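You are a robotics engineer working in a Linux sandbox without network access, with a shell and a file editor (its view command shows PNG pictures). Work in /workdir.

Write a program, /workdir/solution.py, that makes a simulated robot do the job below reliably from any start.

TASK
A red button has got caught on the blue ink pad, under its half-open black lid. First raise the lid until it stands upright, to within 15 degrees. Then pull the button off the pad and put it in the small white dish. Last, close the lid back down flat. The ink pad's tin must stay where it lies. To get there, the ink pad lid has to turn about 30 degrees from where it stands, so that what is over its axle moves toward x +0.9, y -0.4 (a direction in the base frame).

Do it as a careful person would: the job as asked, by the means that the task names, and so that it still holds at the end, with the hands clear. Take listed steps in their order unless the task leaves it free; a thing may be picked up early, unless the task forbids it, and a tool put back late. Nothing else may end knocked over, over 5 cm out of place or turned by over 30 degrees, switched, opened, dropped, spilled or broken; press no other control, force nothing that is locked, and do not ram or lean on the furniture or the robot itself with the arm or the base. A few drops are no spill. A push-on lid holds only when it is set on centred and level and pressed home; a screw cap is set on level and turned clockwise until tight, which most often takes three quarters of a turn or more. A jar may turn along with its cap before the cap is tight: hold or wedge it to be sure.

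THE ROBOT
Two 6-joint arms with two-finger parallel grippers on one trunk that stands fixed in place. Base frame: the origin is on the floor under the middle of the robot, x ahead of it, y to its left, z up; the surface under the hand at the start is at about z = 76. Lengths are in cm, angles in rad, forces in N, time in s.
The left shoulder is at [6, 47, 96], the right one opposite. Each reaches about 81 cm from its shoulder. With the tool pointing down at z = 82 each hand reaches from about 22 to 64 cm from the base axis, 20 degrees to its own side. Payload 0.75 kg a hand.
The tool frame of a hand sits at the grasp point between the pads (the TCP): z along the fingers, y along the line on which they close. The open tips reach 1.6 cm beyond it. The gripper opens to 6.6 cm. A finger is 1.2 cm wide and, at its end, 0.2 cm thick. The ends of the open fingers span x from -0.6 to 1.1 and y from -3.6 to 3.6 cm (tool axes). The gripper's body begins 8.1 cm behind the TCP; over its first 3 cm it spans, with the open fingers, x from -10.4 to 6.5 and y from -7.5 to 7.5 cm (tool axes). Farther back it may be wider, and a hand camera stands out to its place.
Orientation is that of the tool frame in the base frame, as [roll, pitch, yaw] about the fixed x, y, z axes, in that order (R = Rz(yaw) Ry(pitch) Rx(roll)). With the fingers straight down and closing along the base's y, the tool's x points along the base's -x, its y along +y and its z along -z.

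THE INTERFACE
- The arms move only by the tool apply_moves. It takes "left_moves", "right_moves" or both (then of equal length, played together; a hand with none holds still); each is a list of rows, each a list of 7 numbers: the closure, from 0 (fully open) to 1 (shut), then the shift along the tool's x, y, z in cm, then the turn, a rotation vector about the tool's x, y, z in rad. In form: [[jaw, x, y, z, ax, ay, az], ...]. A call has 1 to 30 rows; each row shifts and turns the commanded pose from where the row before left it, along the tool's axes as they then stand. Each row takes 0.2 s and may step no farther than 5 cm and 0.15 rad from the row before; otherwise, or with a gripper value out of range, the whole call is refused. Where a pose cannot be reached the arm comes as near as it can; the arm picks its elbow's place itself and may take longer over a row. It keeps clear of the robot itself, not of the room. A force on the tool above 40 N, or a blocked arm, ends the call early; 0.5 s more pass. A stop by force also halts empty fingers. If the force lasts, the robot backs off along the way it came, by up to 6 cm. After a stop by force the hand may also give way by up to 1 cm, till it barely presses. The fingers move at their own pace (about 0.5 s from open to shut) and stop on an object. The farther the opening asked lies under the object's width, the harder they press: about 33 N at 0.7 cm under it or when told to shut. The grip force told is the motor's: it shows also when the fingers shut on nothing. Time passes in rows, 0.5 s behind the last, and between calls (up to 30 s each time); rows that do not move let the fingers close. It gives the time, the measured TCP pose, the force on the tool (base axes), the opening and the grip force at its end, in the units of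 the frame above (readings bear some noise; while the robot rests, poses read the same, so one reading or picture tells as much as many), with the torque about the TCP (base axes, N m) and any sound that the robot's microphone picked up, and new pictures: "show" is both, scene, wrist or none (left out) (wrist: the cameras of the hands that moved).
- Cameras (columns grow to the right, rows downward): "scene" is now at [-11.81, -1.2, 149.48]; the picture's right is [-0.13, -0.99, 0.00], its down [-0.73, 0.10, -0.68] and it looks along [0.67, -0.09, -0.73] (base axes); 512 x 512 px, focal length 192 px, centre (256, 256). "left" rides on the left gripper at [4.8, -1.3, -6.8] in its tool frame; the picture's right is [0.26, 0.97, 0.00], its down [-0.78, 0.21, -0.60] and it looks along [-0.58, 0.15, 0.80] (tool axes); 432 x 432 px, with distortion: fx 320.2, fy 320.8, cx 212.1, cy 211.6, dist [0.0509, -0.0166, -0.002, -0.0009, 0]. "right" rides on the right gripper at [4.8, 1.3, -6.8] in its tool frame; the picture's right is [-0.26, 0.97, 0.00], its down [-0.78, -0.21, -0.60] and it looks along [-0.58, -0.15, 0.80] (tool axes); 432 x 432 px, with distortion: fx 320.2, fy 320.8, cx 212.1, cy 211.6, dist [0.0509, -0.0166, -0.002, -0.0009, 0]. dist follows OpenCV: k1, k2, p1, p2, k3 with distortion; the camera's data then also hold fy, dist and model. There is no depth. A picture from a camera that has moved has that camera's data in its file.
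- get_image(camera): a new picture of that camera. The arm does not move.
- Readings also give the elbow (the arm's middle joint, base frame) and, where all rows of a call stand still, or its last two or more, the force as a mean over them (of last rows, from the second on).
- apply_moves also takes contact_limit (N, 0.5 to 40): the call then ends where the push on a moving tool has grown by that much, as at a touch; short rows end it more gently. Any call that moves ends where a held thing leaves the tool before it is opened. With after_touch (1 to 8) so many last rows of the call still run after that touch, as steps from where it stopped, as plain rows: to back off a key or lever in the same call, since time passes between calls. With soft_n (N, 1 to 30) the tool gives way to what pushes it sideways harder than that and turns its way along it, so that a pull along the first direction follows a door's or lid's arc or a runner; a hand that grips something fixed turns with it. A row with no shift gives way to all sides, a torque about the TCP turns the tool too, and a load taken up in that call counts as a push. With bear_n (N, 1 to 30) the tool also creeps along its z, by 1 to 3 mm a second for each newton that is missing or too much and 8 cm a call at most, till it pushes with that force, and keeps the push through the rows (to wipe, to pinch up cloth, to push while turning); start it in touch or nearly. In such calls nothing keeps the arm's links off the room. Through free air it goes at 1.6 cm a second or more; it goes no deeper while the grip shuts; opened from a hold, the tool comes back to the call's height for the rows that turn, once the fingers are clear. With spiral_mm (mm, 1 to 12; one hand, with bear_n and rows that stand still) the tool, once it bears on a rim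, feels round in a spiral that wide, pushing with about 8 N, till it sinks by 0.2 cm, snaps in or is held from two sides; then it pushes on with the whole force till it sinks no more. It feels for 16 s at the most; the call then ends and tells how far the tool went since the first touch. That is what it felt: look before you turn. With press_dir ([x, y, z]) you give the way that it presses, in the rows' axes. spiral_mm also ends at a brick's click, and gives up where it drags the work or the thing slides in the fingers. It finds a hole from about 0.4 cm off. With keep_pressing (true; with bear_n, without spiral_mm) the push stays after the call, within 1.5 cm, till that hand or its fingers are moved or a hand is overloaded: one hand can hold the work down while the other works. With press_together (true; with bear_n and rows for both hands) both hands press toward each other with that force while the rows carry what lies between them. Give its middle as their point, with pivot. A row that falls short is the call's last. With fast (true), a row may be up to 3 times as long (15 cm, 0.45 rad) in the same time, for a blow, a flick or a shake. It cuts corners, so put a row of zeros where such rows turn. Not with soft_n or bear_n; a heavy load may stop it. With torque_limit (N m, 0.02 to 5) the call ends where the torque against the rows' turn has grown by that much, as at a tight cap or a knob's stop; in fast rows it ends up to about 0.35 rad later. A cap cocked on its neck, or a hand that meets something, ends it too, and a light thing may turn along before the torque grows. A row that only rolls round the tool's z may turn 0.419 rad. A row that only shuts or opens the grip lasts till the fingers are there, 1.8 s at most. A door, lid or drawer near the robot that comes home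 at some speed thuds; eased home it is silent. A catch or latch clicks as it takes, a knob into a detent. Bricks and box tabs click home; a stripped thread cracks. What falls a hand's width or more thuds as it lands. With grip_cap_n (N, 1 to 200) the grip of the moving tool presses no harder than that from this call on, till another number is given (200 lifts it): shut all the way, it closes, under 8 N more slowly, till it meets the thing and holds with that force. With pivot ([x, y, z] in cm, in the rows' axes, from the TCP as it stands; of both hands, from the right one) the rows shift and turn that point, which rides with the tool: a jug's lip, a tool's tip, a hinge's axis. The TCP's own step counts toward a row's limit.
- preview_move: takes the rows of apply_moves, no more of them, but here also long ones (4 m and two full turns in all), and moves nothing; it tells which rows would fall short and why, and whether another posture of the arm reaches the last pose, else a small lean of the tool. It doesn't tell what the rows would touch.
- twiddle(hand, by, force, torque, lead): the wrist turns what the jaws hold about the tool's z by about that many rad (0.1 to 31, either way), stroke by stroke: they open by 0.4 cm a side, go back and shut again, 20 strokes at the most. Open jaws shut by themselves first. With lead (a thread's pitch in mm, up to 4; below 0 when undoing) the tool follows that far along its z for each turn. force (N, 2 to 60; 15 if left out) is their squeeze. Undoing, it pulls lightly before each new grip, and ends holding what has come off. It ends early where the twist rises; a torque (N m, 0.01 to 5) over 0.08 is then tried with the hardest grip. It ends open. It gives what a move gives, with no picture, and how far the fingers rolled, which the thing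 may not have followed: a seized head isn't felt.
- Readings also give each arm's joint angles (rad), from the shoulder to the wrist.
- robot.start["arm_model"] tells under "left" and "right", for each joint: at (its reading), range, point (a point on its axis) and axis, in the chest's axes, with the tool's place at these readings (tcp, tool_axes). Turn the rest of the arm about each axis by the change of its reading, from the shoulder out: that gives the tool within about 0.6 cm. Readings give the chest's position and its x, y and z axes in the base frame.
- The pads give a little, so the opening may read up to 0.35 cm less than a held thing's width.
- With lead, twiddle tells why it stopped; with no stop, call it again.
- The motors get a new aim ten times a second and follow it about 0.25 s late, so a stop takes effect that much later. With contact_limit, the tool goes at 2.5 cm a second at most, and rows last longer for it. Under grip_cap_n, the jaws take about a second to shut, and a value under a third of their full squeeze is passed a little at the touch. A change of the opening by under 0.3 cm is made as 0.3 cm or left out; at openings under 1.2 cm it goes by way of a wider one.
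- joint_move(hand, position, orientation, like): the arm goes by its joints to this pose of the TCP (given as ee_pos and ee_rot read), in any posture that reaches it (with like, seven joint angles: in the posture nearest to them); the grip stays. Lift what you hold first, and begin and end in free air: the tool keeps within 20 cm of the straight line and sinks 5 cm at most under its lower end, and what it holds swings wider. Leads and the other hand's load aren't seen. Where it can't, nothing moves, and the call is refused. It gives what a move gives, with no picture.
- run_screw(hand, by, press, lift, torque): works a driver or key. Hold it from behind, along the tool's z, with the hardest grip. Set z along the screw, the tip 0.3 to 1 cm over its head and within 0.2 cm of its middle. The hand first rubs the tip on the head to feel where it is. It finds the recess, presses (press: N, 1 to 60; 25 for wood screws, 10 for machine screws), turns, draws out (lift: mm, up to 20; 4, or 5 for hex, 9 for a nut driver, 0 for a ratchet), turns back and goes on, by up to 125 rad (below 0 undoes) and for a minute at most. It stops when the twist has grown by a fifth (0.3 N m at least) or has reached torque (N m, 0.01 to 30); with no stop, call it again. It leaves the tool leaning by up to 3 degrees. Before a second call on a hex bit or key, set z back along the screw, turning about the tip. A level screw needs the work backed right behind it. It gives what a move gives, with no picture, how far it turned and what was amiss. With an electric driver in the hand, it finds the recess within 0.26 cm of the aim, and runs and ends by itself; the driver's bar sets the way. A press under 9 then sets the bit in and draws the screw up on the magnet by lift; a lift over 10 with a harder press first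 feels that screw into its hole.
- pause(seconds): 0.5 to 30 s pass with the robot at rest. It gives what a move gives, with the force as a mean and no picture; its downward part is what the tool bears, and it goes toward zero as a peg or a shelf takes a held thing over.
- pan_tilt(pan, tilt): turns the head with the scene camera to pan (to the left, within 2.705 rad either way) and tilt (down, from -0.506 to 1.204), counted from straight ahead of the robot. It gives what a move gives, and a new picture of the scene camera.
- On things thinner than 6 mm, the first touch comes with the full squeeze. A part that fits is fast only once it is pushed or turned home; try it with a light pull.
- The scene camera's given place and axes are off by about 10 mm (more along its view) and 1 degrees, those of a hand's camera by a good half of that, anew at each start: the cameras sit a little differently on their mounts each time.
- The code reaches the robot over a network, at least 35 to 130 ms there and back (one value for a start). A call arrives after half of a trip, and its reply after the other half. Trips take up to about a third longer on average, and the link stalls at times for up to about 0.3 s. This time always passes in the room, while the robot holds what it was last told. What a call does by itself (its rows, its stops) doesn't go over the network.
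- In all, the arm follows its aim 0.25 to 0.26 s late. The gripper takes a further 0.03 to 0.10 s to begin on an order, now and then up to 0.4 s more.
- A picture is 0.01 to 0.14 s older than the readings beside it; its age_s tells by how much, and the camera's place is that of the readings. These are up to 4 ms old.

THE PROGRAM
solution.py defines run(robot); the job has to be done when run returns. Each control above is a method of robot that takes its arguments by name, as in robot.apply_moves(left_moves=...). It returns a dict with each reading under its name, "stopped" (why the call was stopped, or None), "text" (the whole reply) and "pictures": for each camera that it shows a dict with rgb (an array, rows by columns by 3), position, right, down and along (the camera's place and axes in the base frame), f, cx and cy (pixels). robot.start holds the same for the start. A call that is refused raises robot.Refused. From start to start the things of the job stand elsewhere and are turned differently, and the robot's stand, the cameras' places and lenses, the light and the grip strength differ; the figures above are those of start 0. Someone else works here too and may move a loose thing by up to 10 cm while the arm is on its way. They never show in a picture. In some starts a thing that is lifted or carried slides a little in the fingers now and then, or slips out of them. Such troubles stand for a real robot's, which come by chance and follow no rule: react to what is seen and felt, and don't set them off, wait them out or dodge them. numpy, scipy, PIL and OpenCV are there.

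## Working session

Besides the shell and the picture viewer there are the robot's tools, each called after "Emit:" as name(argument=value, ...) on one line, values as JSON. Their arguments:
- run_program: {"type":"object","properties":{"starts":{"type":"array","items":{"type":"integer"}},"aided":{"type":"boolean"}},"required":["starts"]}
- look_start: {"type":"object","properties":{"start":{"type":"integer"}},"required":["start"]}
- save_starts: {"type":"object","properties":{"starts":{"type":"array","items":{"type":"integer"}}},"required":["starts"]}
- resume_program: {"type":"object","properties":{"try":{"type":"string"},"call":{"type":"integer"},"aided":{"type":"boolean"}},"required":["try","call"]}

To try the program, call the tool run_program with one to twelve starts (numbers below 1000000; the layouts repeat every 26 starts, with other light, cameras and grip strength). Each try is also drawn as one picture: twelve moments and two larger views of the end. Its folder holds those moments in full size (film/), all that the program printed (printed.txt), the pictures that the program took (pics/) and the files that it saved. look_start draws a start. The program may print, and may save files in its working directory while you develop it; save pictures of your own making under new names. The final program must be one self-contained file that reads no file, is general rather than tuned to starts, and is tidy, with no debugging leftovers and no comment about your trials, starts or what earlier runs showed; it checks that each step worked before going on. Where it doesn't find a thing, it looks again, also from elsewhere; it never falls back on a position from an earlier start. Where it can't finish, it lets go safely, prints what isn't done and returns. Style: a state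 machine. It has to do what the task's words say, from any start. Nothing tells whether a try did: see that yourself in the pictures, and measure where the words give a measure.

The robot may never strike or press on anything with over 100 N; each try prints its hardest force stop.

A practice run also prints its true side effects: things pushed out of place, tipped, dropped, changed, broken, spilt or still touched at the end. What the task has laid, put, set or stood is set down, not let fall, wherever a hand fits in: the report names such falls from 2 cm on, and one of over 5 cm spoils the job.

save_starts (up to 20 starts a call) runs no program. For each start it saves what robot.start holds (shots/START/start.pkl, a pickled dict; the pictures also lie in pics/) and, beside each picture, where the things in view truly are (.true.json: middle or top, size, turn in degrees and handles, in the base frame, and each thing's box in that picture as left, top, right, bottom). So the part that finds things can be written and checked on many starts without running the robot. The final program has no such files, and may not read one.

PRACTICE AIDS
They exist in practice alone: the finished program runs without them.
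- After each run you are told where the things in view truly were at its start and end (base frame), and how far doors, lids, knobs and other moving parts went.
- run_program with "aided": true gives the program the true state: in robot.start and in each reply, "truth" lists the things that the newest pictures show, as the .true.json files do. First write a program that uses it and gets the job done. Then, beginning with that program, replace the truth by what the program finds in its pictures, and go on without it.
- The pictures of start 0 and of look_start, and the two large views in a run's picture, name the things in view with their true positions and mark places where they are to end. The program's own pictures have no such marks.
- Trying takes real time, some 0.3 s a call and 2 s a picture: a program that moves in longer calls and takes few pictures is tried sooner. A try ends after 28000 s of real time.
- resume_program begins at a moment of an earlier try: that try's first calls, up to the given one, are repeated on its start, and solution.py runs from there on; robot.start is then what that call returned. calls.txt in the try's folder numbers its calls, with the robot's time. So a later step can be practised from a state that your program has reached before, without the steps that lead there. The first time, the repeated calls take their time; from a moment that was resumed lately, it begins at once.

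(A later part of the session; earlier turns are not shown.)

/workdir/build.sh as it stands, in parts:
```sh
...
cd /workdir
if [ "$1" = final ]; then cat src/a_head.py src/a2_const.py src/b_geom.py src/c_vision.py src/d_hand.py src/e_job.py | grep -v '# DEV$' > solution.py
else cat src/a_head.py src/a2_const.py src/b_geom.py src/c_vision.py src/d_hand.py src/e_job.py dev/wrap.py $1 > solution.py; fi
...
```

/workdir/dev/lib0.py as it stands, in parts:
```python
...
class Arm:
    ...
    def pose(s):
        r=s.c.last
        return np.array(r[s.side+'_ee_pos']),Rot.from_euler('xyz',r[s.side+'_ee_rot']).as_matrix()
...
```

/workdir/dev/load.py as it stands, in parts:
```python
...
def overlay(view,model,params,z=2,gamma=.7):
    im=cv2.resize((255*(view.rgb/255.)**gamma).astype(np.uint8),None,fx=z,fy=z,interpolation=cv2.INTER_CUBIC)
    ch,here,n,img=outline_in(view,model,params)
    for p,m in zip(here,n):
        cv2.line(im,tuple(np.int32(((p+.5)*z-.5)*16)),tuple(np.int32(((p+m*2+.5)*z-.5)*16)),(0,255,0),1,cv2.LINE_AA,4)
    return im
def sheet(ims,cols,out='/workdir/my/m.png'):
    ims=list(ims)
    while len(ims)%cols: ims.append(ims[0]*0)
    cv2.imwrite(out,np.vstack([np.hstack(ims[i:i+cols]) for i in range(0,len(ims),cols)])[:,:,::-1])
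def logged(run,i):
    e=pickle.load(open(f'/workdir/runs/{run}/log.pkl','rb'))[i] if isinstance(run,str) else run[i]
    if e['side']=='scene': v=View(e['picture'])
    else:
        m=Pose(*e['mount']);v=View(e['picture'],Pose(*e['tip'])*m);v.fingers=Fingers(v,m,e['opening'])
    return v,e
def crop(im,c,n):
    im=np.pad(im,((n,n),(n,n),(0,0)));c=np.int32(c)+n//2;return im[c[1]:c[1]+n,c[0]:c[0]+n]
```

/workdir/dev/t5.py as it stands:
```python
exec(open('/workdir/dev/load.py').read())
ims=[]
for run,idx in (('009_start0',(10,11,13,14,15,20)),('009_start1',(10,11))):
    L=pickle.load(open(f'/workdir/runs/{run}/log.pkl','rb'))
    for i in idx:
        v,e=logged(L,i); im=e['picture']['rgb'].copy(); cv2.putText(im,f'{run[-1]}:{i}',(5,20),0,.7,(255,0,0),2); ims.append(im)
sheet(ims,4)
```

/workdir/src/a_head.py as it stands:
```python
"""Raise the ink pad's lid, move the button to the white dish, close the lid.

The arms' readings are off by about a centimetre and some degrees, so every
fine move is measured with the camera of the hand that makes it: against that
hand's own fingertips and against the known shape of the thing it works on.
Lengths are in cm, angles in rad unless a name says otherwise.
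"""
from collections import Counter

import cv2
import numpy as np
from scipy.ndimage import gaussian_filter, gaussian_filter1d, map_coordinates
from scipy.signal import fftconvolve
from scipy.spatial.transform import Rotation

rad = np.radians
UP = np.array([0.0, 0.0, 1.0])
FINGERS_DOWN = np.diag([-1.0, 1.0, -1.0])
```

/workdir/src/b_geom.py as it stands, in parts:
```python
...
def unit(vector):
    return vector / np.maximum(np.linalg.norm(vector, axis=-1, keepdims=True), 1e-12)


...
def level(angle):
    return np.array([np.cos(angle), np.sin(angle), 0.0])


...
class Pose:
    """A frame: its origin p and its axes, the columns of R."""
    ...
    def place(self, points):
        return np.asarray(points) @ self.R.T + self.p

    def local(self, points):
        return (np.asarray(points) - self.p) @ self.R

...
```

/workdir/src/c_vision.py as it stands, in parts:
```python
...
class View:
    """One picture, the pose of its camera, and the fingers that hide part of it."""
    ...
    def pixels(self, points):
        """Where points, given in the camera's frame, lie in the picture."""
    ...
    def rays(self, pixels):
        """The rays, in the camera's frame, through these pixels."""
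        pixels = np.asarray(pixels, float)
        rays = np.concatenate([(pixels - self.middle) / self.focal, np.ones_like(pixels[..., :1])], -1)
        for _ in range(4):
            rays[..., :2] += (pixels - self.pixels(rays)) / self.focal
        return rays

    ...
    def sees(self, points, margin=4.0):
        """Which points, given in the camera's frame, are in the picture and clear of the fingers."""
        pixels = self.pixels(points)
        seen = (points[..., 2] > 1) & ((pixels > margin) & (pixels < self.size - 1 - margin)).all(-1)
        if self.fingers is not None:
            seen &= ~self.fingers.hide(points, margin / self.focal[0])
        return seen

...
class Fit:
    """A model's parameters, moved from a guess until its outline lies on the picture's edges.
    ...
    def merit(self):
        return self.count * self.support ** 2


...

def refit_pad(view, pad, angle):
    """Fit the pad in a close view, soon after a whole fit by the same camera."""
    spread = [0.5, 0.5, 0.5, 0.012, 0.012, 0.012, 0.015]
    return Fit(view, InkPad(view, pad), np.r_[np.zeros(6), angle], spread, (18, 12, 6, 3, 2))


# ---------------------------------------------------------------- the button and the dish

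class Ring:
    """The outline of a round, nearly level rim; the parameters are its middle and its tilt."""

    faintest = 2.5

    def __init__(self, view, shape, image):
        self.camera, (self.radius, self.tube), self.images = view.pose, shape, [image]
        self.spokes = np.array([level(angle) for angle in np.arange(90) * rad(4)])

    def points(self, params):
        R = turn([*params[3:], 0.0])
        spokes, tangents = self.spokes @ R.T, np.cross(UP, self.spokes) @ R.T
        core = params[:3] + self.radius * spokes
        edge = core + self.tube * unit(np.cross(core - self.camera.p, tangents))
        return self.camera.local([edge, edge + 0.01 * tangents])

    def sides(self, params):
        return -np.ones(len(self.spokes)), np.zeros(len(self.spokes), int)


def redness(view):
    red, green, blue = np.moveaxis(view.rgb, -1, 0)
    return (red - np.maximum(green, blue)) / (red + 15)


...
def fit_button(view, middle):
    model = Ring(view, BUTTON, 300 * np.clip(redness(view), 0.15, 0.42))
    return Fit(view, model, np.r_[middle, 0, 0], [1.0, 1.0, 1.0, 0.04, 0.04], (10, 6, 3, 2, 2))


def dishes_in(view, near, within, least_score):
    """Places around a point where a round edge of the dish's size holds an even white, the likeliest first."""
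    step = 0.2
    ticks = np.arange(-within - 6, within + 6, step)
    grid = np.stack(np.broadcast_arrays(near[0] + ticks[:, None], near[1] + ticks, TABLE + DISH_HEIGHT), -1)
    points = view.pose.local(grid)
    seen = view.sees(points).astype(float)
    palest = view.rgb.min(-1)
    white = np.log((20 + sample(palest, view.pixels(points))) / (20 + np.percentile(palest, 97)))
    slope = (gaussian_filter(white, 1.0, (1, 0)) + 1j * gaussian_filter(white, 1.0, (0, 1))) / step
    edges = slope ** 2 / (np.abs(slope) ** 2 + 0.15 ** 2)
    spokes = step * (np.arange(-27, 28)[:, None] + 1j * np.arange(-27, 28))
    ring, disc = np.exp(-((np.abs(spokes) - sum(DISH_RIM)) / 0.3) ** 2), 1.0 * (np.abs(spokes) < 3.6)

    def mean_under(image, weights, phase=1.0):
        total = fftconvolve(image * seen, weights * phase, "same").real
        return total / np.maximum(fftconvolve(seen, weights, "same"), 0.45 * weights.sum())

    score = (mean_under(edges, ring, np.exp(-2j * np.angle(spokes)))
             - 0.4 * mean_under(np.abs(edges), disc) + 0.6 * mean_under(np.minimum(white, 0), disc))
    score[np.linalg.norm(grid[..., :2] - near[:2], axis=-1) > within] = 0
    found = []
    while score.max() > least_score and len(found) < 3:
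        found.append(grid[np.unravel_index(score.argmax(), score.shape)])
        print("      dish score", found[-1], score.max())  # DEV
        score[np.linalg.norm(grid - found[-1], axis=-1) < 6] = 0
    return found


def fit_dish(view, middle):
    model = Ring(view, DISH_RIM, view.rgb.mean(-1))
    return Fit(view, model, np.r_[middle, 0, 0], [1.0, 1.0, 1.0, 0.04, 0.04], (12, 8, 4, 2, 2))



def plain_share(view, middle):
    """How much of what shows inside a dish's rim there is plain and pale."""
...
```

```bash
cd /workdir && cat > dev/t6.py <<'E'
exec(open('/workdir/dev/load.py').read())
L=pickle.load(open('/workdir/runs/009_start1/log.pkl','rb'))
for i,e in enumerate(L): print(i,e['n'],e['side'],e['opening'],end=' | ')
ims=[]
for run,idx in (('009_start0',(9,10,13,14,19,20)),('009_start1',(9,10,11,17))):
    L=pickle.load(open(f'/workdir/runs/{run}/log.pkl','rb'))
    for i in idx:
        v,e=logged(L,i); c=v.pixels(Pose(*e['mount']).local(np.zeros(3)))
        im=cv2.resize(crop((255*(e['picture']['rgb']/255.)**.6).astype(np.uint8),c,160),None,fx=2,fy=2,interpolation=cv2.INTER_CUBIC); cv2.putText(im,f'{run[-1]}:{i}',(5,20),0,.7,(255,0,0),2); ims.append(im)
        if e['opening']<2.3:
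            tip=Pose(*e['tip']); f=fit_button(v,tip.p); print(run,i,'held at',tip.local(f.params[:3]),f.support)
sheet(ims,5)
E
python3 dev/t6.py
```

```text
0 5 left 6.6 | 1 6 right 6.6 | 2 7 scene None | 3 9 right 6.6 | 4 18 right 6.6 | 5 20 scene None | 6 22 right 6.6 | 7 26 right 3.19 | 8 28 right 3.19 | 9 36 right 3.23 | 10 42 right 2.07 | 11 44 right 2.07 | 12 47 scene None | 13 53 right 6.6 | 14 55 right 6.6 | 15 59 right 3.19 | 16 61 right 3.19 | 17 66 right 3.19 | 18 76 right 6.6 | 19 78 right 6.6 | 20 83 right 3.19 | 21 85 right 3.19 | 22 90 right 3.21 | 23 98 right 6.6 | 24 100 right 6.6 | 25 105 right 3.19 | 26 108 right 3.19 | 27 112 right 3.19 | 28 120 right 6.6 | 29 122 right 6.6 | 30 126 right 3.23 | 31 129 right 3.23 | 32 135 right 3.26 | 33 140 right 2.07 | 34 142 right 2.07 | 35 149 right 6.56 | 36 154 left 6.6 | 37 159 left 3.19 | 38 162 left 3.19 | 39 168 left 3.19 | 40 176 left 6.6 | 41 178 left 6.6 | 42 182 left 3.23 | 43 186 left 3.23 | 44 190 left 3.23 | 45 198 left 6.6 | 46 200 left 6.6 | 47 204 left 3.19 | 48 206 left 3.19 | 49 211 left 3.19 | 009_start0 10 held at [ 0.82  0.22 -1.61] 0.6078431372549019
009_start0 13 held at [ 0.51  0.17 -1.  ] 0.6326530612244898
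009_start0 14 held at [ 0.54  0.14 -1.09] 0.5686274509803921
009_start0 20 held at [0.3  0.04 0.17] 1.0
009_start1 10 held at [ 0.35 -0.03 -0.94] 0.5
009_start1 11 held at [ 0.38 -0.02 -1.01] 0.4339622641509434
```

View /workdir/my/m.png

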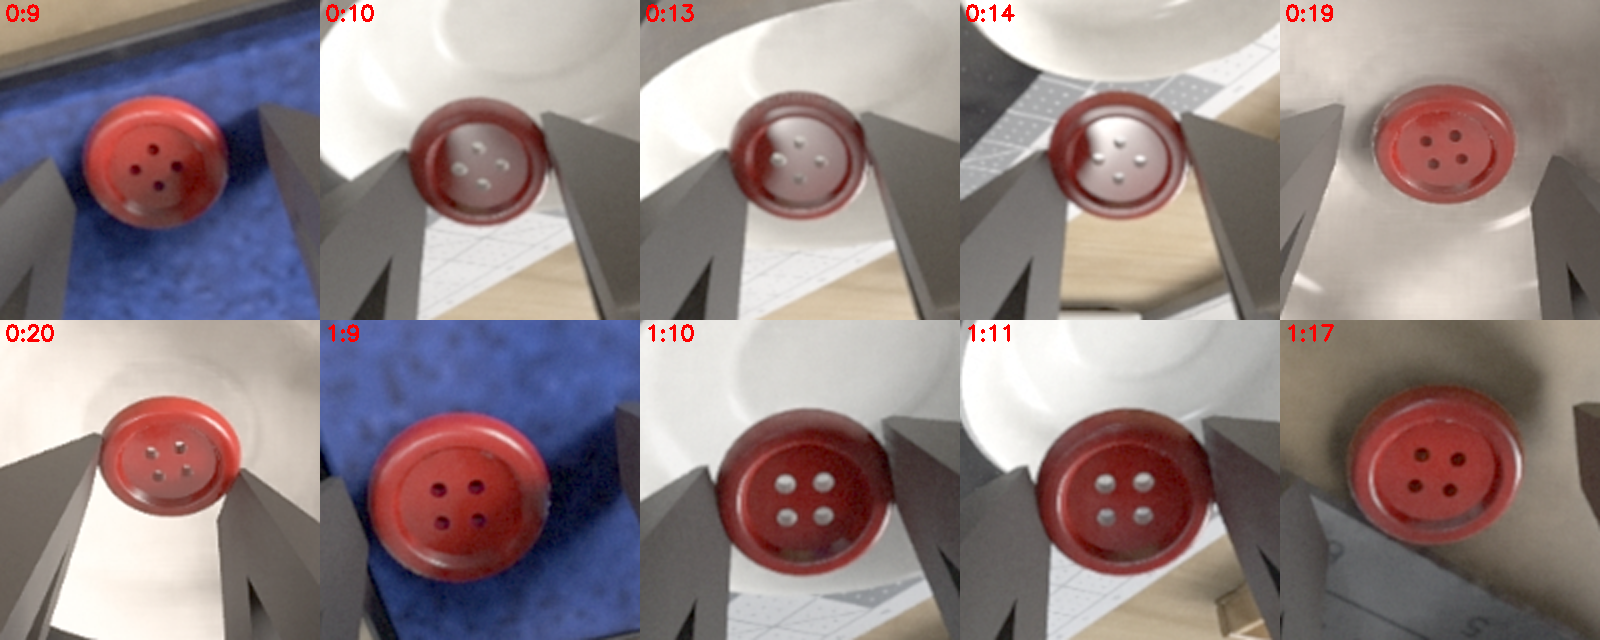

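```bash
cd /workdir && cat > dev/t7.py <<'E'
exec(open('/workdir/dev/load.py').read())
import time,sys
def rims_in(view, near, within):
    image = np.log(20 + view.rgb.mean(-1))
    slopes = np.stack([gaussian_filter(image, 2.5, order) for order in ((0, 1), (1, 0))], -1)
    columns, rows = np.meshgrid(*map(np.arange, view.size))
    clear = view.sees(view.rays(np.stack([columns, rows], -1)) * 10) & (redness(view) < 0.3)
    across = np.arange(-within, within, 0.2)
    middles = near + np.stack(np.meshgrid(across, across, np.arange(-1.2, 1.3, 0.3)), -1).reshape(-1, 3)
    ring = 4.5 * np.array([level(angle) for angle in rad(np.arange(0, 360, 9))])
    pixels = view.pixels((view.pose.local(middles)[:, None] + ring @ view.pose.R).astype(np.float32))
    inward = unit((np.roll(pixels, -1, 1) - np.roll(pixels, 1, 1))[..., ::-1] * [1, -1])
    x, y = np.moveaxis(np.clip(np.rint(pixels), 0, view.size - 1).astype(int), -1, 0)
    along = (slopes[y, x] * inward).sum(-1)
    size = np.linalg.norm(slopes, axis=-1)[y, x]
    edge = along * np.abs(along) ** 3 / (size ** 4 + 0.008 ** 4) * clear[y, x]
    score = edge.sum(1) / (clear[y, x].sum(1) + 10)
    found = []
    for _ in range(3):
        found.append((middles[score.argmax()], score.max()))
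        score[np.linalg.norm(middles - found[-1][0], axis=1) < 1.0] = -1
    return found
DISH_RIM=eval(sys.argv[2])
ims=[]
for run,idx in (('009_start0',(10,11,13,14,15,20)),('009_start1',(10,11))):
    L=pickle.load(open(f'/workdir/runs/{run}/log.pkl','rb'))
    for i in idx:
        v,e=logged(L,i); t=time.time(); F=rims_in(v,e['dish'],float(sys.argv[1])); t=time.time()-t
        fits=[fit_dish(v,m) for m,s in F]
        print(run,i,e['dish'],'%.1fs'%t)
        for (m,s),f in zip(F,fits): print('    ',m,'%.2f'%s,'->',f.params[:3],np.degrees(f.params[3:]),'%.2f'%f.support,f.count,'%.2f'%plain_share(v,f.params[:3]))
        f=max(fits,key=Fit.merit); ims.append(overlay(v,f.model,f.params,1,1))
sheet(ims,4)
E
python3 dev/t7.py 3 "(4.38,.12)"; python3 dev/t7.py 3 "(4.5,0)"
```

```text
009_start0 10 [51.16  5.49 79.1 ] 0.6s
     [48.16  5.09 79.7 ] 0.37 -> [47.9   4.97 79.92] [-1.18 -0.19] 0.54 25 0.80
     [49.96  5.49 79.1 ] 0.35 -> [50.15  5.81 78.88] [ 2.02 -0.49] 0.61 40 0.75
     [48.96  5.29 79.1 ] 0.33 -> [48.6   5.11 79.35] [-1.55 -0.03] 0.39 25 0.79
009_start0 11 [51.16  5.49 79.1 ] 0.4s
     [49.76  5.69 79.1 ] 0.48 -> [50.16  5.82 78.58] [-0.17  0.99] 0.67 58 0.93
     [48.96  5.09 80.3 ] 0.41 -> [49.14  5.15 80.18] [1.66 0.74] 0.43 35 0.82
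     [50.16  6.09 78.2 ] 0.28 -> [50.18  5.84 78.55] [-0.01  0.91] 0.67 58 0.93
009_start0 13 [51.15  6.05 79.1 ] 0.4s
     [49.75  5.65 79.1 ] 0.45 -> [49.65  5.71 79.13] [1.05 1.35] 0.55 33 0.58
     [48.75  5.45 79.7 ] 0.34 -> [49.11  5.5  79.6 ] [1.92 1.25] 0.48 28 0.57
     [52.95  8.65 80.3 ] 0.33 -> [53.44  7.42 80.74] [-0.27 -2.64] 0.92 22 0.02
009_start0 14 [51.15  6.05 79.1 ] 0.4s
     [48.15  5.05 80.3 ] 0.44 -> [48.16  4.87 80.43] [0.36 2.39] 0.62 40 0.87
     [49.95  5.65 79.1 ] 0.42 -> [50.13  5.84 78.59] [-1.5   0.63] 0.75 55 0.95
     [48.95  5.45 79.4 ] 0.37 -> [48.89  5.32 80.01] [0.34 3.13] 0.53 38 0.87
009_start0 15 [50.03  5.62 78.66] 0.4s
     [49.83  5.62 78.96] 0.47 -> [50.06  5.52 78.69] [0.25 0.92] 0.84 76 0.85
     [49.43  4.82 79.56] 0.38 -> [50.05  5.51 78.7 ] [0.2  0.93] 0.84 76 0.85
     [50.43  6.22 78.36] 0.38 -> [50.07  5.52 78.68] [0.29 0.9 ] 0.84 76 0.85
009_start0 20 [50.07  5.52 78.69] 0.4s
     [49.47  6.52 78.99] 0.72 -> [49.52  6.47 79.04] [-0.88  0.89] 1.00 60 0.82
     [50.27  5.12 78.09] 0.43 -> [50.24  5.14 77.96] [ 1.4  -1.87] 0.48 27 0.83
     [50.87  4.32 77.49] 0.36 -> [50.77  4.34 77.36] [ 1.56 -0.91] 0.36 20 0.76
009_start1 10 [49.75  6.71 79.1 ] 0.4s
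     [48.95  7.11 79.1 ] 0.43 -> [49.    7.27 78.98] [-0.95  0.18] 0.69 40 0.75
     [47.75  6.71 80.3 ] 0.37 -> [47.8   6.8  80.23] [0.42 0.78] 0.55 17 0.62
     [52.35  8.11 79.4 ] 0.28 -> [52.83  7.35 79.21] [-0.16 -0.01] 0.36 16 0.51
009_start1 11 [49.75  6.71 79.1 ] 0.5s
     [48.95  7.31 79.1 ] 0.56 -> [48.99  7.4  79.  ] [-1.35  0.19] 0.65 45 0.85
     [48.55  6.91 80.  ] 0.37 -> [49.02  7.36 79.04] [-1.03  0.82] 0.62 45 0.85
     [50.15  7.71 77.9 ] 0.35 -> [49.39  7.54 78.42] [-3.37 -0.03] 0.49 36 0.87
009_start0 10 [51.16  5.49 79.1 ] 0.6s
     [48.16  5.09 79.7 ] 0.37 -> [47.8   4.85 80.07] [-1.58  0.8 ] 0.59 27 0.79
     [49.96  5.49 79.1 ] 0.35 -> [50.03  5.78 78.87] [1.61 0.61] 0.59 40 0.77
     [48.96  5.29 79.1 ] 0.33 -> [48.69  5.26 79.19] [0.26 0.24] 0.35 23 0.79
009_start0 11 [51.16  5.49 79.1 ] 0.5s
     [49.76  5.69 79.1 ] 0.48 -> [50.06  5.72 78.67] [-0.68  1.03] 0.67 58 0.92
     [48.96  5.09 80.3 ] 0.41 -> [49.11  5.1  80.25] [1.87 0.17] 0.40 33 0.82
     [50.16  6.09 78.2 ] 0.28 -> [50.11  5.78 78.63] [-0.19  0.76] 0.64 56 0.93
009_start0 13 [51.15  6.05 79.1 ] 0.5s
     [49.75  5.65 79.1 ] 0.45 -> [49.64  5.71 79.16] [1.76 0.83] 0.53 32 0.58
     [48.75  5.45 79.7 ] 0.34 -> [49.13  5.5  79.57] [2.22 0.9 ] 0.43 26 0.57
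     [52.95  8.65 80.3 ] 0.33 -> [52.61  8.56 80.62] [ 1.52 -1.71] 0.64 16 0.01
009_start0 14 [51.15  6.05 79.1 ] 0.3s
     [48.15  5.05 80.3 ] 0.44 -> [48.01  4.82 80.57] [0.1  2.02] 0.62 41 0.87
     [49.95  5.65 79.1 ] 0.42 -> [50.12  5.83 78.62] [-1.08  0.31] 0.75 55 0.95
     [48.95  5.45 79.4 ] 0.37 -> [48.97  5.36 79.86] [-0.18  1.76] 0.50 36 0.85
009_start0 15 [50.03  5.62 78.66] 0.3s
     [49.83  5.62 78.96] 0.47 -> [50.05  5.51 78.71] [0.7  0.33] 0.86 77 0.85
     [49.43  4.82 79.56] 0.38 -> [50.05  5.5  78.72] [0.69 0.37] 0.86 77 0.85
     [50.43  6.22 78.36] 0.38 -> [50.06  5.51 78.7 ] [0.75 0.33] 0.87 78 0.85
009_start0 20 [50.07  5.52 78.69] 0.4s
     [49.47  6.52 78.99] 0.72 -> [49.52  6.48 79.06] [-1.08  0.46] 1.00 60 0.83
     [50.27  5.12 78.09] 0.43 -> [50.24  5.14 77.99] [ 1.29 -2.25] 0.50 28 0.83
     [50.87  4.32 77.49] 0.36 -> [50.75  4.34 77.41] [ 1.24 -1.05] 0.33 18 0.76
009_start1 10 [49.75  6.71 79.1 ] 0.4s
     [48.95  7.11 79.1 ] 0.43 -> [48.98  7.25 79.02] [-0.62 -0.35] 0.66 38 0.75
     [47.75  6.71 80.3 ] 0.37 -> [47.97  6.85 80.13] [ 0.5  -0.08] 0.52 16 0.68
     [52.35  8.11 79.4 ] 0.28 -> [52.77  7.55 79.17] [-0.08 -0.46] 0.34 14 0.53
009_start1 11 [49.75  6.71 79.1 ] 0.4s
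     [48.95  7.31 79.1 ] 0.56 -> [48.99  7.39 79.03] [-0.7  -0.14] 0.63 44 0.85
     [48.55  6.91 80.  ] 0.37 -> [49.01  7.35 79.07] [-0.64  0.7 ] 0.62 45 0.84
     [50.15  7.71 77.9 ] 0.35 -> [49.37  7.48 78.45] [-3.42  0.11] 0.47 36 0.86
```

View /workdir/my/m.png

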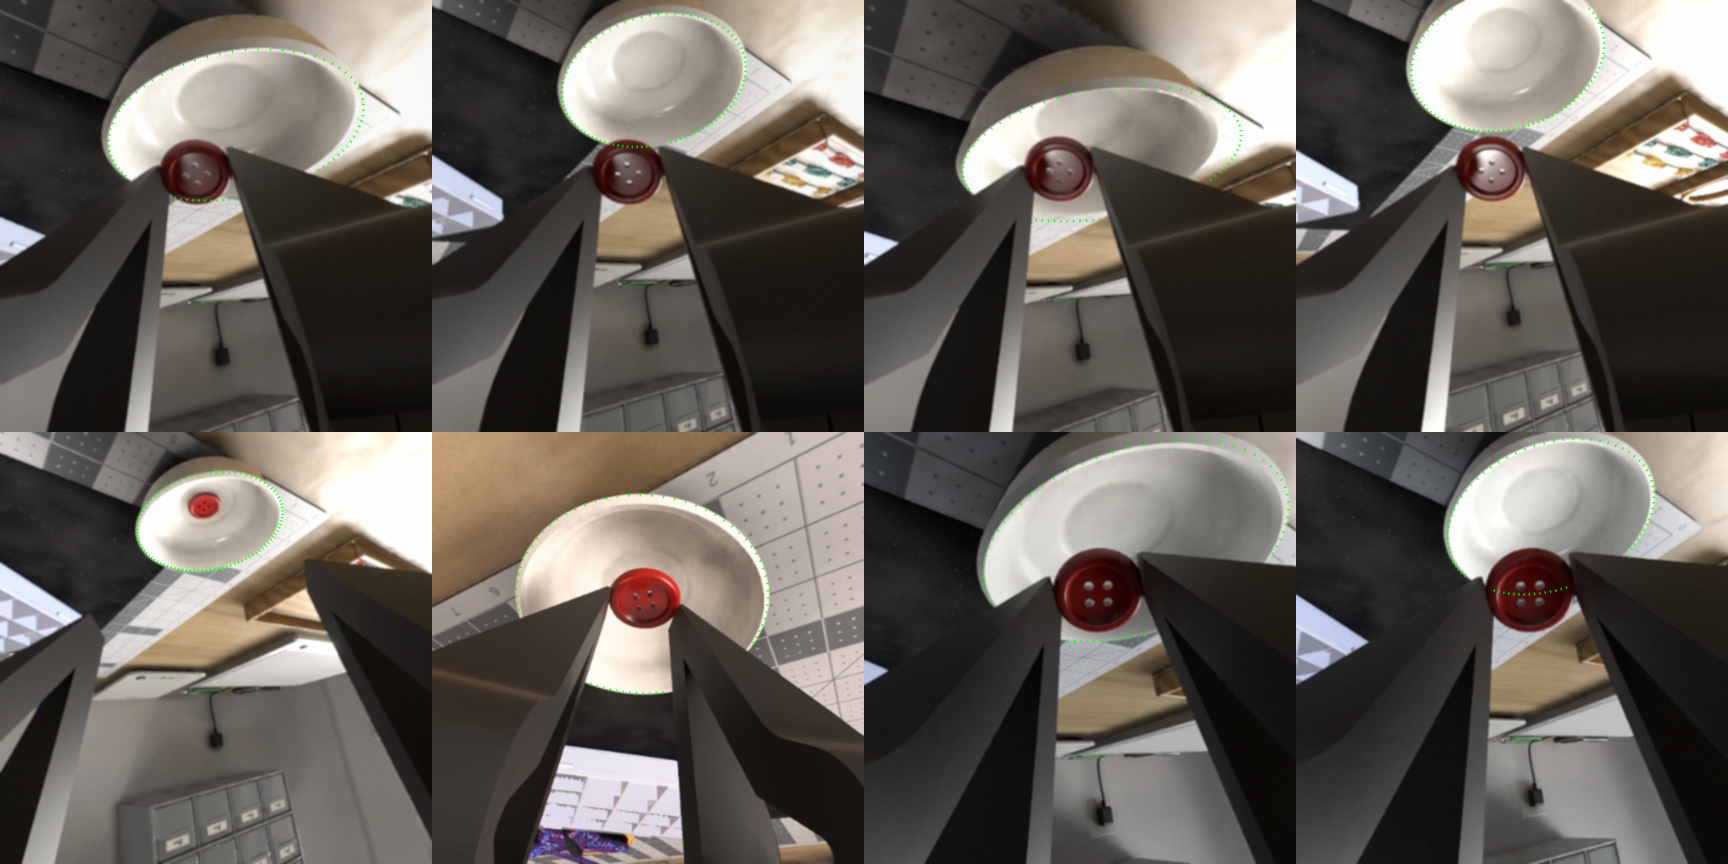

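```bash
cd /workdir && cat > dev/t7.py <<'E'
exec(open('/workdir/dev/load.py').read())
import time,sys
SIG,STEP,FAINT,ODD=map(float,sys.argv[1:5])
def rims_in(view, near, within):
    image = np.log(20 + view.rgb.mean(-1))
    slopes = np.stack([gaussian_filter(image, SIG, order) for order in ((0, 1), (1, 0))], -1)
    clear = view.sees(view.rays(np.indices(view.size).T) * 10) & (redness(view) < 0.3)
    across = np.arange(-within, within, STEP)
    middles = near + np.stack(np.meshgrid(across, across, [-0.6,-0.2,0.2,0.6]), -1).reshape(-1, 3)
    ring = 4.5 * np.array([level(angle) for angle in rad(np.arange(0, 360, 10))])
    pixels = view.pixels((view.pose.local(middles)[:, None] + ring @ view.pose.R).astype(np.float32))
    inward = unit((np.roll(pixels, -1, 1) - np.roll(pixels, 1, 1))[..., ::-1] * [1, -1])
    x, y = np.moveaxis(np.clip(np.rint(pixels), 0, view.size - 1).astype(int), -1, 0)
    along = (slopes[y, x] * inward).sum(-1)
    size = np.linalg.norm(slopes, axis=-1)[y, x]
    edge = np.where(along>0,1,ODD) * (along ** 2 / (size ** 2 + FAINT ** 2))**4 * clear[y, x]
    score = edge.sum(1) / (clear[y, x].sum(1) + 15)
    found = []
    for _ in range(6):
        found.append((middles[score.argmax()], score.max()))
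        score[np.linalg.norm(middles - found[-1][0], axis=1) < 1.0] = -1
    return found
ims=[]
for run,idx in (('009_start0',(10,11,13,14,15,20)),('009_start1',(10,11))):
    L=pickle.load(open(f'/workdir/runs/{run}/log.pkl','rb'))
    for i in idx:
        v,e=logged(L,i); t=time.time(); F=rims_in(v,np.r_[e['dish'][:2],79.1],11); t=time.time()-t
        fits=[fit_dish(v,m) for m,s in F]
        o=np.argsort([-f.merit() for f in fits])
        print(run[-1],i,'%.1fs'%t,end=' ')
        for k in o[:2]: f=fits[k]; print('| #%d %.2f'%(k,F[k][1]),f.params[:3],'%.2f'%f.support,f.count,'%.2f'%plain_share(v,f.params[:3]),end=' ')
        print()
        f=max(fits,key=Fit.merit); ims.append(overlay(v,f.model,f.params,1,1))
sheet(ims,4)
E
python3 dev/t7.py 3 .3 .003 -0.3; echo; python3 dev/t7.py 3 .3 .003 0.5; echo; python3 dev/t7.py 2 .25 .003 0.5
```

```text
0 10 0.9s | #0 0.32 [50.19  5.84 78.81] 0.68 45 0.73 | #4 0.26 [62.41 12.96 79.93] 0.67 32 0.00 
0 11 0.7s | #0 0.37 [50.16  5.82 78.57] 0.67 58 0.93 | #3 0.21 [50.8  10.89 77.61] 0.52 40 0.65 
0 13 0.6s | #2 0.33 [60.62 11.88 79.42] 0.74 31 0.00 | #0 0.34 [59.23 10.5  79.78] 0.74 28 0.00 
0 14 0.6s | #0 0.35 [50.13  5.85 78.59] 0.78 57 0.95 | #1 0.32 [48.29  4.93 80.34] 0.55 37 0.87 
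0 15 0.5s | #0 0.41 [50.07  5.52 78.68] 0.84 76 0.85 | #1 0.38 [50.05  5.51 78.7 ] 0.84 76 0.85 
0 20 0.5s | #0 0.53 [49.52  6.47 79.04] 1.00 60 0.82 | #4 0.26 [60.14 -3.14 79.45] 0.49 30 0.69 
1 10 0.5s | #0 0.34 [49.    7.27 78.97] 0.67 39 0.75 | #2 0.30 [56.46  7.52 79.25] 0.62 21 0.76 
1 11 0.5s | #1 0.35 [48.98  7.39 79.02] 0.65 44 0.86 | #0 0.44 [48.99  7.41 78.99] 0.64 44 0.86 

0 10 0.6s | #1 0.36 [49.74  5.66 79.3 ] 0.66 42 0.72 | #0 0.44 [50.18  5.85 78.73] 0.64 43 0.77 
0 11 0.5s | #0 0.51 [50.16  5.82 78.57] 0.67 58 0.93 | #1 0.34 [49.59  5.48 79.67] 0.51 42 0.84 
0 13 0.4s | #3 0.35 [60.47 11.7  79.46] 0.78 32 0.00 | #5 0.35 [59.91 11.39 79.6 ] 0.73 30 0.00 
0 14 0.5s | #5 0.26 [50.02  5.62 78.66] 0.79 56 0.96 | #0 0.47 [50.13  5.85 78.58] 0.78 57 0.95 
0 15 0.5s | #0 0.51 [50.07  5.52 78.68] 0.84 76 0.85 | #1 0.42 [50.05  5.51 78.7 ] 0.84 76 0.85 
0 20 0.6s | #0 0.53 [49.52  6.47 79.04] 1.00 60 0.82 | #5 0.26 [49.52  6.47 79.04] 1.00 60 0.82 
1 10 0.5s | #0 0.38 [49.12  7.35 78.88] 0.78 45 0.75 | #3 0.30 [56.46  7.52 79.25] 0.62 21 0.76 
1 11 0.4s | #1 0.35 [48.98  7.39 79.02] 0.65 44 0.86 | #0 0.49 [48.99  7.41 78.99] 0.64 44 0.86 

0 10 0.8s | #0 0.44 [50.18  5.85 78.73] 0.66 44 0.77 | #1 0.36 [49.74  5.66 79.3 ] 0.66 42 0.72 
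0 11 0.6s | #0 0.50 [50.19  5.84 78.55] 0.66 57 0.94 | #1 0.39 [50.08  5.78 78.68] 0.59 51 0.92 
0 13 0.7s | #3 0.35 [60.07 11.44 79.56] 0.80 33 0.00 | #5 0.33 [59.81 10.97 79.63] 0.78 31 0.00 
0 14 0.6s | #0 0.50 [50.13  5.85 78.58] 0.78 57 0.95 | #1 0.38 [49.33  5.33 79.37] 0.64 45 0.90 
0 15 0.6s | #0 0.55 [50.07  5.52 78.69] 0.84 76 0.85 | #1 0.42 [50.05  5.51 78.7 ] 0.84 76 0.85 
0 20 0.7s | #0 0.54 [49.52  6.47 79.04] 1.00 60 0.82 | #5 0.26 [49.5   6.47 79.06] 0.78 47 0.83 
1 10 0.7s | #0 0.40 [49.12  7.35 78.88] 0.78 45 0.75 | #2 0.29 [60.57 16.86 80.27] 0.65 51 0.00 
1 11 0.6s | #1 0.33 [48.99  7.39 79.01] 0.65 45 0.86 | #0 0.51 [48.99  7.41 78.99] 0.64 44 0.86 
```

```bash
cd /workdir && cat dev/t_d.py; ls shots | wc -l; ls shots/3 shots/3/pics; python3 -c "
import json;d=json.load(open('/workdir/shots/3/pics/000_scene.true.json'));print(len(d));[print(t) for t in d if 'dish' in t['name']]; print([t['name'] for t in d])"
```

```text
exec(open('/workdir/dev/load.py').read())
import io,contextlib,time
def cands(v,near,w,D):
    b=io.StringIO()
    with contextlib.redirect_stdout(b): Ds=dishes_in(v,near,w)
    return Ds,[((d-D)[:2].round(1).tolist(),round(float(l.split()[-1]),2)) for d,l in zip(Ds,b.getvalue().splitlines())]
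for s in range(40):
    r=pickle.load(open(f'shots/{s}/start.pkl','rb'));T={}
    for c in('scene','left','right'):
        for t in json.load(open(f'shots/{s}/pics/000_{c}.true.json'))['things']:T[t['name']]=t
    v=View(r['pictures']['scene']);P=np.array(T['ink pad']['centre']);D=np.array(T['white bead dish']['centre']);t=time.time()
    print(s,round(v.focal[0]),cands(v,P,35,D)[1])
print(time.time()-t)
ims=[]
for r in ('006_start1','007_start5','007_start2'):
    L=pickle.load(open(f'runs/{r}/log.pkl','rb'));D=np.array([t for t in L[0][1]['truth'] if t['name']=='white bead dish'][0]['centre'])
    for t,x in L:
        if 'scene' in x['pictures']: print(r,t,'scene',cands(View(x['pictures']['scene']),D,35,D)[1])
        if t[0]!='d':continue
        side=list(x['pictures'])[0];m=mount_of(x,side)
        pk=[y for tt,y in L if side in y['pictures'] and tt!='start'][0];f=find_fingers(View(pk['pictures'][side]),m,pk[side+'_gripper_width']);m=Pose(f.params,m.R)
        v=View(x['pictures'][side],tip_of(x,side)*m);v.fingers=Fingers(v,m,x[side+'_gripper_width'])
        Ds,c=cands(v,D,14,D);s=''
        if Ds:
            F=fit_dish(v,Ds[0]);s=(F.params[:3]-D*[1,1,0],np.degrees(F.params[3:]),round(F.support,2),F.count);ims.append(cv2.resize(overlay(v,F.model,F.params),(432,432),interpolation=cv2.INTER_AREA))
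        print(r,t,side,c,s)
sheet(ims,5)
40
shots/3:
pics
start.pkl

shots/3/pics:
000_left.json
000_left.png
000_left.true.json
000_right.json
000_right.png
000_right.true.json
000_scene.json
000_scene.png
000_scene.true.json
2Traceback (most recent call last):
  File "<string>", line 2, in <module>
    import json;d=json.load(open('/workdir/shots/3/pics/000_scene.true.json'));print(len(d));[print(t) for t in d if 'dish' in t['name']]; print([t['name'] for t in d])
                                                                                                                               ~^^^^^^^^
TypeError: string indices must be integers, not 'str'
```

```bash
cd /workdir && cat > dev/new_dish.py <<'E'
def plainness(view, blur):
    """Where the picture is pale and without a pattern."""
    palest, brightest = view.rgb.min(-1), view.rgb.max(-1)
    pattern = np.abs(palest - gaussian_filter(palest, blur)) / (palest + 20)
    return (pattern < PAT) & (palest > 0.78 * brightest) & (palest > 0.35 * np.percentile(palest, 97))


def rims_in(view, near, within, heights):
    blur = np.clip(0.12 * view.focal[0] / np.linalg.norm(near - view.pose.p), BLO, 2.5)
    image = np.log(20 + view.rgb.min(-1))
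    slopes = np.stack([gaussian_filter(image, blur, order) for order in ((0, 1), (1, 0))], -1) * blur
    clear = view.sees(view.rays(np.indices(view.size).T) * 10) & (redness(view) < 0.3)
    plain = plainness(view, 2 * blur) & clear
    across = np.arange(-within, within, 0.3)
    middles = np.stack(np.meshgrid(near[0] + across, near[1] + across, TABLE + DISH_HEIGHT + np.array(heights)), -1).reshape(-1, 3)
    middles = view.pose.local(middles); middles=middles[middles[:,2]>3]
    ring = 4.5 * np.array([level(angle) for angle in rad(np.arange(0, 360, 10))])
    rim = view.pixels((middles[:, None] + ring @ view.pose.R).astype(np.float32))
    inward = unit((np.roll(rim, -1, 1) - np.roll(rim, 1, 1))[..., ::-1] * [1, -1])
    def at(image, pixels):
        x, y = np.moveaxis(np.clip(np.rint(pixels), 0, view.size - 1).astype(int), -1, 0)
        return image[y, x]
    slope = at(slopes, rim)
    along = (slope * inward).sum(-1)
    edge = np.where(along > 0, 1, 0.5) * (along ** 2 / ((slope ** 2).sum(-1) + 0.008 ** 2)) ** 4 * at(clear, rim)
    centre = view.pixels(middles)[:, None]
    inside = centre + (rim - centre) * np.resize([0.25, 0.5, 0.75], len(ring))[:, None]
    e= edge.sum(1) / (at(clear, rim).sum(1) + 15); p= at(plain, inside).sum(1) / (at(clear, inside).sum(1) + 3)
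    score = e*p
    found = []
    for _ in range(6):
        k=score.argmax()
        found.append((view.pose.place(middles[k]), score.max(), e[k], p[k]))
        score[np.linalg.norm(middles - middles[k], axis=1) < (1.0 if len(heights)>1 else 5)] = -1
    return found
E
cat > dev/t8.py <<'E'
exec(open('/workdir/dev/load.py').read()); exec(open('/workdir/dev/new_dish.py').read())
import time,sys,io,contextlib
PAT,BLO=map(float,sys.argv[1:3])
def show(tag,v,near,D):
    t=time.time();F=rims_in(v,near,30,[0.]);t=time.time()-t
    b=io.StringIO()
    with contextlib.redirect_stdout(b): Ds=dishes_in(v,near,30,.2)
    old=[(round(np.linalg.norm((d-D)[:2])),round(float(l.split()[-1]),2)) for d,l in zip(Ds,b.getvalue().splitlines())][:2]
    print(tag,'%.1fs'%t,[(round(np.linalg.norm((f[0]-D)[:2])),*[round(float(x),2) for x in f[1:]]) for f in F[:2]],'old',old)
for s in range(0,40,2):
    r=pickle.load(open(f'shots/{s}/start.pkl','rb'));T={}
    for c in('scene','left','right'):
        for t in json.load(open(f'shots/{s}/pics/000_{c}.true.json'))['things']:T[t['name']]=t
    v=View(r['pictures']['scene']);P=np.array(T['ink pad']['centre']);D=np.array(T['white bead dish']['centre'])
    show(s,v,P,D)
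for run in('008_start0','009_start0','009_start1'):
    L=pickle.load(open(f'/workdir/runs/{run}/log.pkl','rb'))
    for i,e in enumerate(L):
        if e['side']=='scene': show(run,logged(L,i)[0],np.array([40.5,-10,76]),np.array([49.5,6.3,0]))
E
python3 dev/t8.py .04 .8
```

```text
0 1.8s [(2, 0.38, 0.48, 0.79), (6, 0.18, 0.3, 0.59)] old [(3, 0.48)]
2 1.2s [(2, 0.32, 0.47, 0.67), (6, 0.22, 0.29, 0.74)] old [(2, 0.59), (5, 0.25)]
4 1.1s [(1, 0.37, 0.51, 0.72), (7, 0.21, 0.31, 0.67)] old [(1, 0.57)]
6 1.3s [(3, 0.34, 0.47, 0.72), (38, 0.16, 0.41, 0.38)] old [(3, 0.45)]
8 1.0s [(0, 0.39, 0.52, 0.74), (5, 0.24, 0.35, 0.67)] old [(1, 0.58), (5, 0.25)]
10 1.3s [(1, 0.39, 0.5, 0.77), (6, 0.17, 0.29, 0.56)] old [(1, 0.57)]
12 1.2s [(1, 0.42, 0.53, 0.79), (5, 0.26, 0.36, 0.72)] old [(1, 0.57), (5, 0.27)]
14 1.3s [(4, 0.33, 0.48, 0.69), (8, 0.14, 0.26, 0.54)] old [(4, 0.44)]
16 1.2s [(3, 0.39, 0.55, 0.72), (8, 0.25, 0.32, 0.79)] old [(3, 0.56), (8, 0.24)]
18 1.5s [(2, 0.28, 0.44, 0.64), (7, 0.15, 0.23, 0.64)] old [(2, 0.42)]
20 1.2s [(2, 0.31, 0.45, 0.69), (6, 0.22, 0.33, 0.67)] old [(1, 0.56), (6, 0.3)]
22 1.3s [(1, 0.34, 0.51, 0.67), (5, 0.21, 0.33, 0.64)] old [(1, 0.59), (5, 0.3)]
24 1.3s [(3, 0.42, 0.55, 0.77), (7, 0.25, 0.32, 0.77)] old [(2, 0.55), (7, 0.26)]
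26 1.3s [(2, 0.35, 0.52, 0.67), (5, 0.23, 0.33, 0.69)] old [(2, 0.61), (5, 0.27)]
28 1.4s [(4, 0.47, 0.55, 0.85), (7, 0.24, 0.34, 0.72)] old [(3, 0.6), (8, 0.29)]
30 1.6s [(2, 0.45, 0.57, 0.79), (8, 0.23, 0.32, 0.72)] old [(2, 0.61), (8, 0.28)]
32 1.1s [(9, 0.2, 0.32, 0.62), (33, 0.13, 0.29, 0.46)] old [(9, 0.24)]
34 1.4s [(3, 0.33, 0.51, 0.64), (9, 0.22, 0.32, 0.67)] old [(3, 0.58), (9, 0.29)]
36 1.4s [(5, 0.27, 0.41, 0.67), (11, 0.25, 0.42, 0.59)] old [(11, 0.44), (5, 0.39)]
38 1.2s [(2, 0.38, 0.51, 0.74), (8, 0.25, 0.32, 0.77)] old [(2, 0.64), (8, 0.26)]
008_start0 1.3s [(2, 0.36, 0.49, 0.74), (6, 0.26, 0.37, 0.69)] old [(2, 0.55), (6, 0.34)]
008_start0 1.2s [(2, 0.37, 0.49, 0.77), (6, 0.27, 0.37, 0.72)] old [(2, 0.54), (6, 0.33)]
008_start0 1.2s [(2, 0.34, 0.47, 0.72), (6, 0.28, 0.38, 0.74)] old [(2, 0.53), (6, 0.33)]
009_start0 1.2s [(2, 0.38, 0.5, 0.77), (6, 0.25, 0.37, 0.67)] old [(3, 0.61), (6, 0.36)]
009_start0 1.3s [(2, 0.38, 0.49, 0.77), (6, 0.24, 0.36, 0.67)] old [(3, 0.61), (6, 0.35)]
009_start0 1.1s [(2, 0.37, 0.48, 0.77), (6, 0.25, 0.37, 0.67)] old [(3, 0.59), (6, 0.37)]
009_start1 1.3s [(2, 0.42, 0.52, 0.82), (5, 0.26, 0.36, 0.72)] old [(2, 0.63), (6, 0.3)]
009_start1 1.4s [(2, 0.41, 0.51, 0.79), (5, 0.26, 0.36, 0.74)] old [(2, 0.63), (6, 0.28)]
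009_start1 1.6s [(2, 0.4, 0.54, 0.74), (6, 0.25, 0.35, 0.72)] old [(2, 0.62), (6, 0.28)]
```

```bash
cd /workdir && python3 - <<'E'
import re
s=open('src/c_vision.py').read()
i=s.index('def dishes_in'); 
s=s[:i]+'''def dishes_in(view, near, within, leeway):
    """Places around a point where a round edge of the dish's size holds a plain white, the likeliest first.

    leeway is how far the camera's height may be off. Each place comes with a score from 0 to 1.
    """
    blur = np.clip(0.12 * view.focal[0] / np.linalg.norm(near - view.pose.p), 0.8, 2.5)
    palest, brightest = view.rgb.min(-1), view.rgb.max(-1)
    slopes = blur * np.stack([gaussian_filter(np.log(20 + palest), blur, order) for order in ((0, 1), (1, 0))], -1)
    clear = view.sees(10 * view.rays(np.indices(view.size).T)) & (redness(view) < 0.3)
    plain = (clear & (np.abs(palest - gaussian_filter(palest, 2 * blur)) < 0.04 * (palest + 20))
             & (palest > 0.78 * brightest) & (palest > 0.35 * np.percentile(palest, 97)))

    across, heights = np.arange(-within, within, 0.3), TABLE + DISH_HEIGHT + np.arange(-leeway, leeway + 0.01, 0.4)
    places = np.stack(np.meshgrid(near[0] + across, near[1] + across, heights), -1).reshape(-1, 3)
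    middles = view.pose.local(places)[:, None]
    rim = view.pixels(middles + sum(DISH_RIM) * SPOKES[::3] @ view.pose.R)
    inward = unit((np.roll(rim, -1, 1) - np.roll(rim, 1, 1))[..., ::-1] * [1, -1])
    inside = rim + (view.pixels(middles) - rim) * np.resize([0.25, 0.5, 0.75], rim.shape[1])[:, None]
    rim, inside = (tuple(np.clip(np.rint(pixels), 0, view.size - 1).astype(int).transpose(2, 0, 1)[::-1])
                   for pixels in (rim, inside))
    rise = (slopes[rim] * inward).sum(-1)
    edges = np.where(rise > 0, 1.0, 0.5) * (rise ** 2 / ((slopes[rim] ** 2).sum(-1) + 0.008 ** 2)) ** 4
    scores = ((edges * clear[rim]).sum(1) / (clear[rim].sum(1) + 12)
              * plain[inside].sum(1) / (clear[inside].sum(1) + 3) * (middles[:, 0, 2] > 3))
    found = []
    for _ in range(5):
        found.append((places[scores.argmax()], scores.max()))
        scores[np.linalg.norm(places - found[-1][0], axis=1) < 1.0] = 0
    return found


def fit_dish(view, middle):
    model = Ring(view, DISH_RIM, view.rgb.mean(-1))
    return Fit(view, model, np.r_[middle, 0, 0], [1.0, 1.0, 1.0, 0.04, 0.04], (12, 8, 4, 2, 2))
'''
s=s.replace("        self.spokes = np.array([level(angle) for angle in np.arange(90) * rad(4)])\n","").replace("self.spokes","SPOKES")
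s=s.replace("class Ring:","SPOKES = np.array([level(angle) for angle in rad(np.arange(0, 360, 4))])\n\n\nclass Ring:")
i=s.index('def refit_pad'); j=s.index('# ---------------------------------------------------------------- the button and')
s=s[:i]+s[j:]
open('src/c_vision.py','w').write(s)
s=open('src/a_head.py').read().replace("from scipy.signal import fftconvolve\n",""); open('src/a_head.py','w').write(s)
E
cat > dev/t7.py <<'E'
exec(open('/workdir/dev/load.py').read())
import time,sys
ims=[]
for run,idx in (('009_start0',(10,11,13,14,15,20)),('009_start1',(10,11,23,33,34,35))):
    L=pickle.load(open(f'/workdir/runs/{run}/log.pkl','rb'))
    for i in idx:
        v,e=logged(L,i); t=time.time(); F=dishes_in(v,e['dish'],12,.6); t=time.time()-t
        fits=[fit_dish(v,m) for m,s in F]
        o=np.argsort([-f.merit() for f in fits])
        print(run[-1],i,'%.1fs'%t,end=' ')
        for k in o[:3]: f=fits[k]; print('| #%d %.2f'%(k,F[k][1]),f.params[:3],'%.2f'%f.support,f.count,end=' ')
        print()
        f=max(fits,key=Fit.merit); ims.append(overlay(v,f.model,f.params,1,1))
sheet(ims,4)
for run in('008_start0','009_start0','009_start1'):
    L=pickle.load(open(f'/workdir/runs/{run}/log.pkl','rb'))
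    for i,e in enumerate(L):
        if e['side']=='scene': print(dishes_in(logged(L,i)[0],np.array([40.5,-10,76]),32,0)[0])
E
python3 dev/t7.py
```

```text
0 10 0.9s | #0 0.33 [50.19  5.85 78.72] 0.66 45 | #1 0.26 [49.74  5.66 79.3 ] 0.66 42 | #2 0.21 [47.71  6.65 79.17] 0.42 21 
0 11 0.8s | #0 0.42 [50.16  5.82 78.57] 0.67 58 | #1 0.29 [50.09  5.76 78.62] 0.64 56 | #3 0.18 [48.16  4.75 80.23] 0.49 33 
0 13 0.8s | #1 0.20 [50.16  5.91 78.86] 0.66 39 | #0 0.23 [49.67  5.73 79.11] 0.55 33 | #4 0.16 [49.53  5.62 79.34] 0.52 30 
0 14 0.8s | #0 0.43 [50.13  5.85 78.58] 0.77 56 | #2 0.21 [49.37  5.31 79.04] 0.52 35 | #1 0.28 [49.28  5.49 79.57] 0.44 32 
0 15 0.7s | #0 0.43 [50.07  5.52 78.68] 0.84 76 | #1 0.31 [50.05  5.51 78.7 ] 0.84 76 | #2 0.26 [48.6   4.65 79.67] 0.56 50 
0 20 0.8s | #0 0.37 [49.52  6.47 79.04] 1.00 60 | #1 0.24 [49.52  6.47 79.04] 1.00 60 | #2 0.23 [60.91 -0.99 79.78] 0.44 25 
1 10 0.8s | #0 0.27 [49.11  7.35 78.89] 0.78 45 | #1 0.23 [47.85  6.81 79.46] 0.79 23 | #2 0.23 [57.8  9.1 78.4] 0.61 22 
1 11 0.7s | #1 0.34 [48.99  7.39 79.01] 0.65 45 | #0 0.36 [48.99  7.41 78.99] 0.63 44 | #4 0.12 [49.11  7.45 78.96] 0.58 42 
1 23 0.8s | #0 0.51 [49.12  7.2  79.2 ] 0.91 82 | #1 0.40 [49.13  7.21 79.19] 0.91 82 | #2 0.32 [49.1   7.18 79.22] 0.91 82 
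1 33 0.8s | #0 0.29 [49.06  7.31 78.92] 0.73 43 | #2 0.17 [56.34  9.16 78.39] 0.57 20 | #4 0.16 [55.76  8.41 78.81] 0.56 19 
1 34 0.7s | #1 0.34 [48.98  7.4  78.96] 0.73 47 | #0 0.35 [48.97  7.4  78.96] 0.72 47 | #2 0.18 [48.97  7.39 78.97] 0.72 47 
1 35 0.7s | #0 0.44 [48.71  7.37 79.2 ] 0.83 75 | #1 0.41 [48.7   7.36 79.21] 0.83 75 | #2 0.35 [48.73  7.41 79.18] 0.83 75 
(array([52. ,  6.6, 79.1]), np.float64(0.3577800634321135))
(array([52. ,  6.6, 79.1]), np.float64(0.35374467763766027))
(array([51.7,  5.7, 79.1]), np.float64(0.3201894330159294))
(array([51.7,  6.6, 79.1]), np.float64(0.4107379865560445))
(array([51.7,  6.6, 79.1]), np.float64(0.42100779376867353))
(array([51.7,  6.6, 79.1]), np.float64(0.39807066871932273))
(array([47.8,  5.7, 79.1]), np.float64(0.4072347627730454))
(array([48.1,  5.4, 79.1]), np.float64(0.40145390219953037))
(array([48.1,  5.4, 79.1]), np.float64(0.40273952998683593))
```

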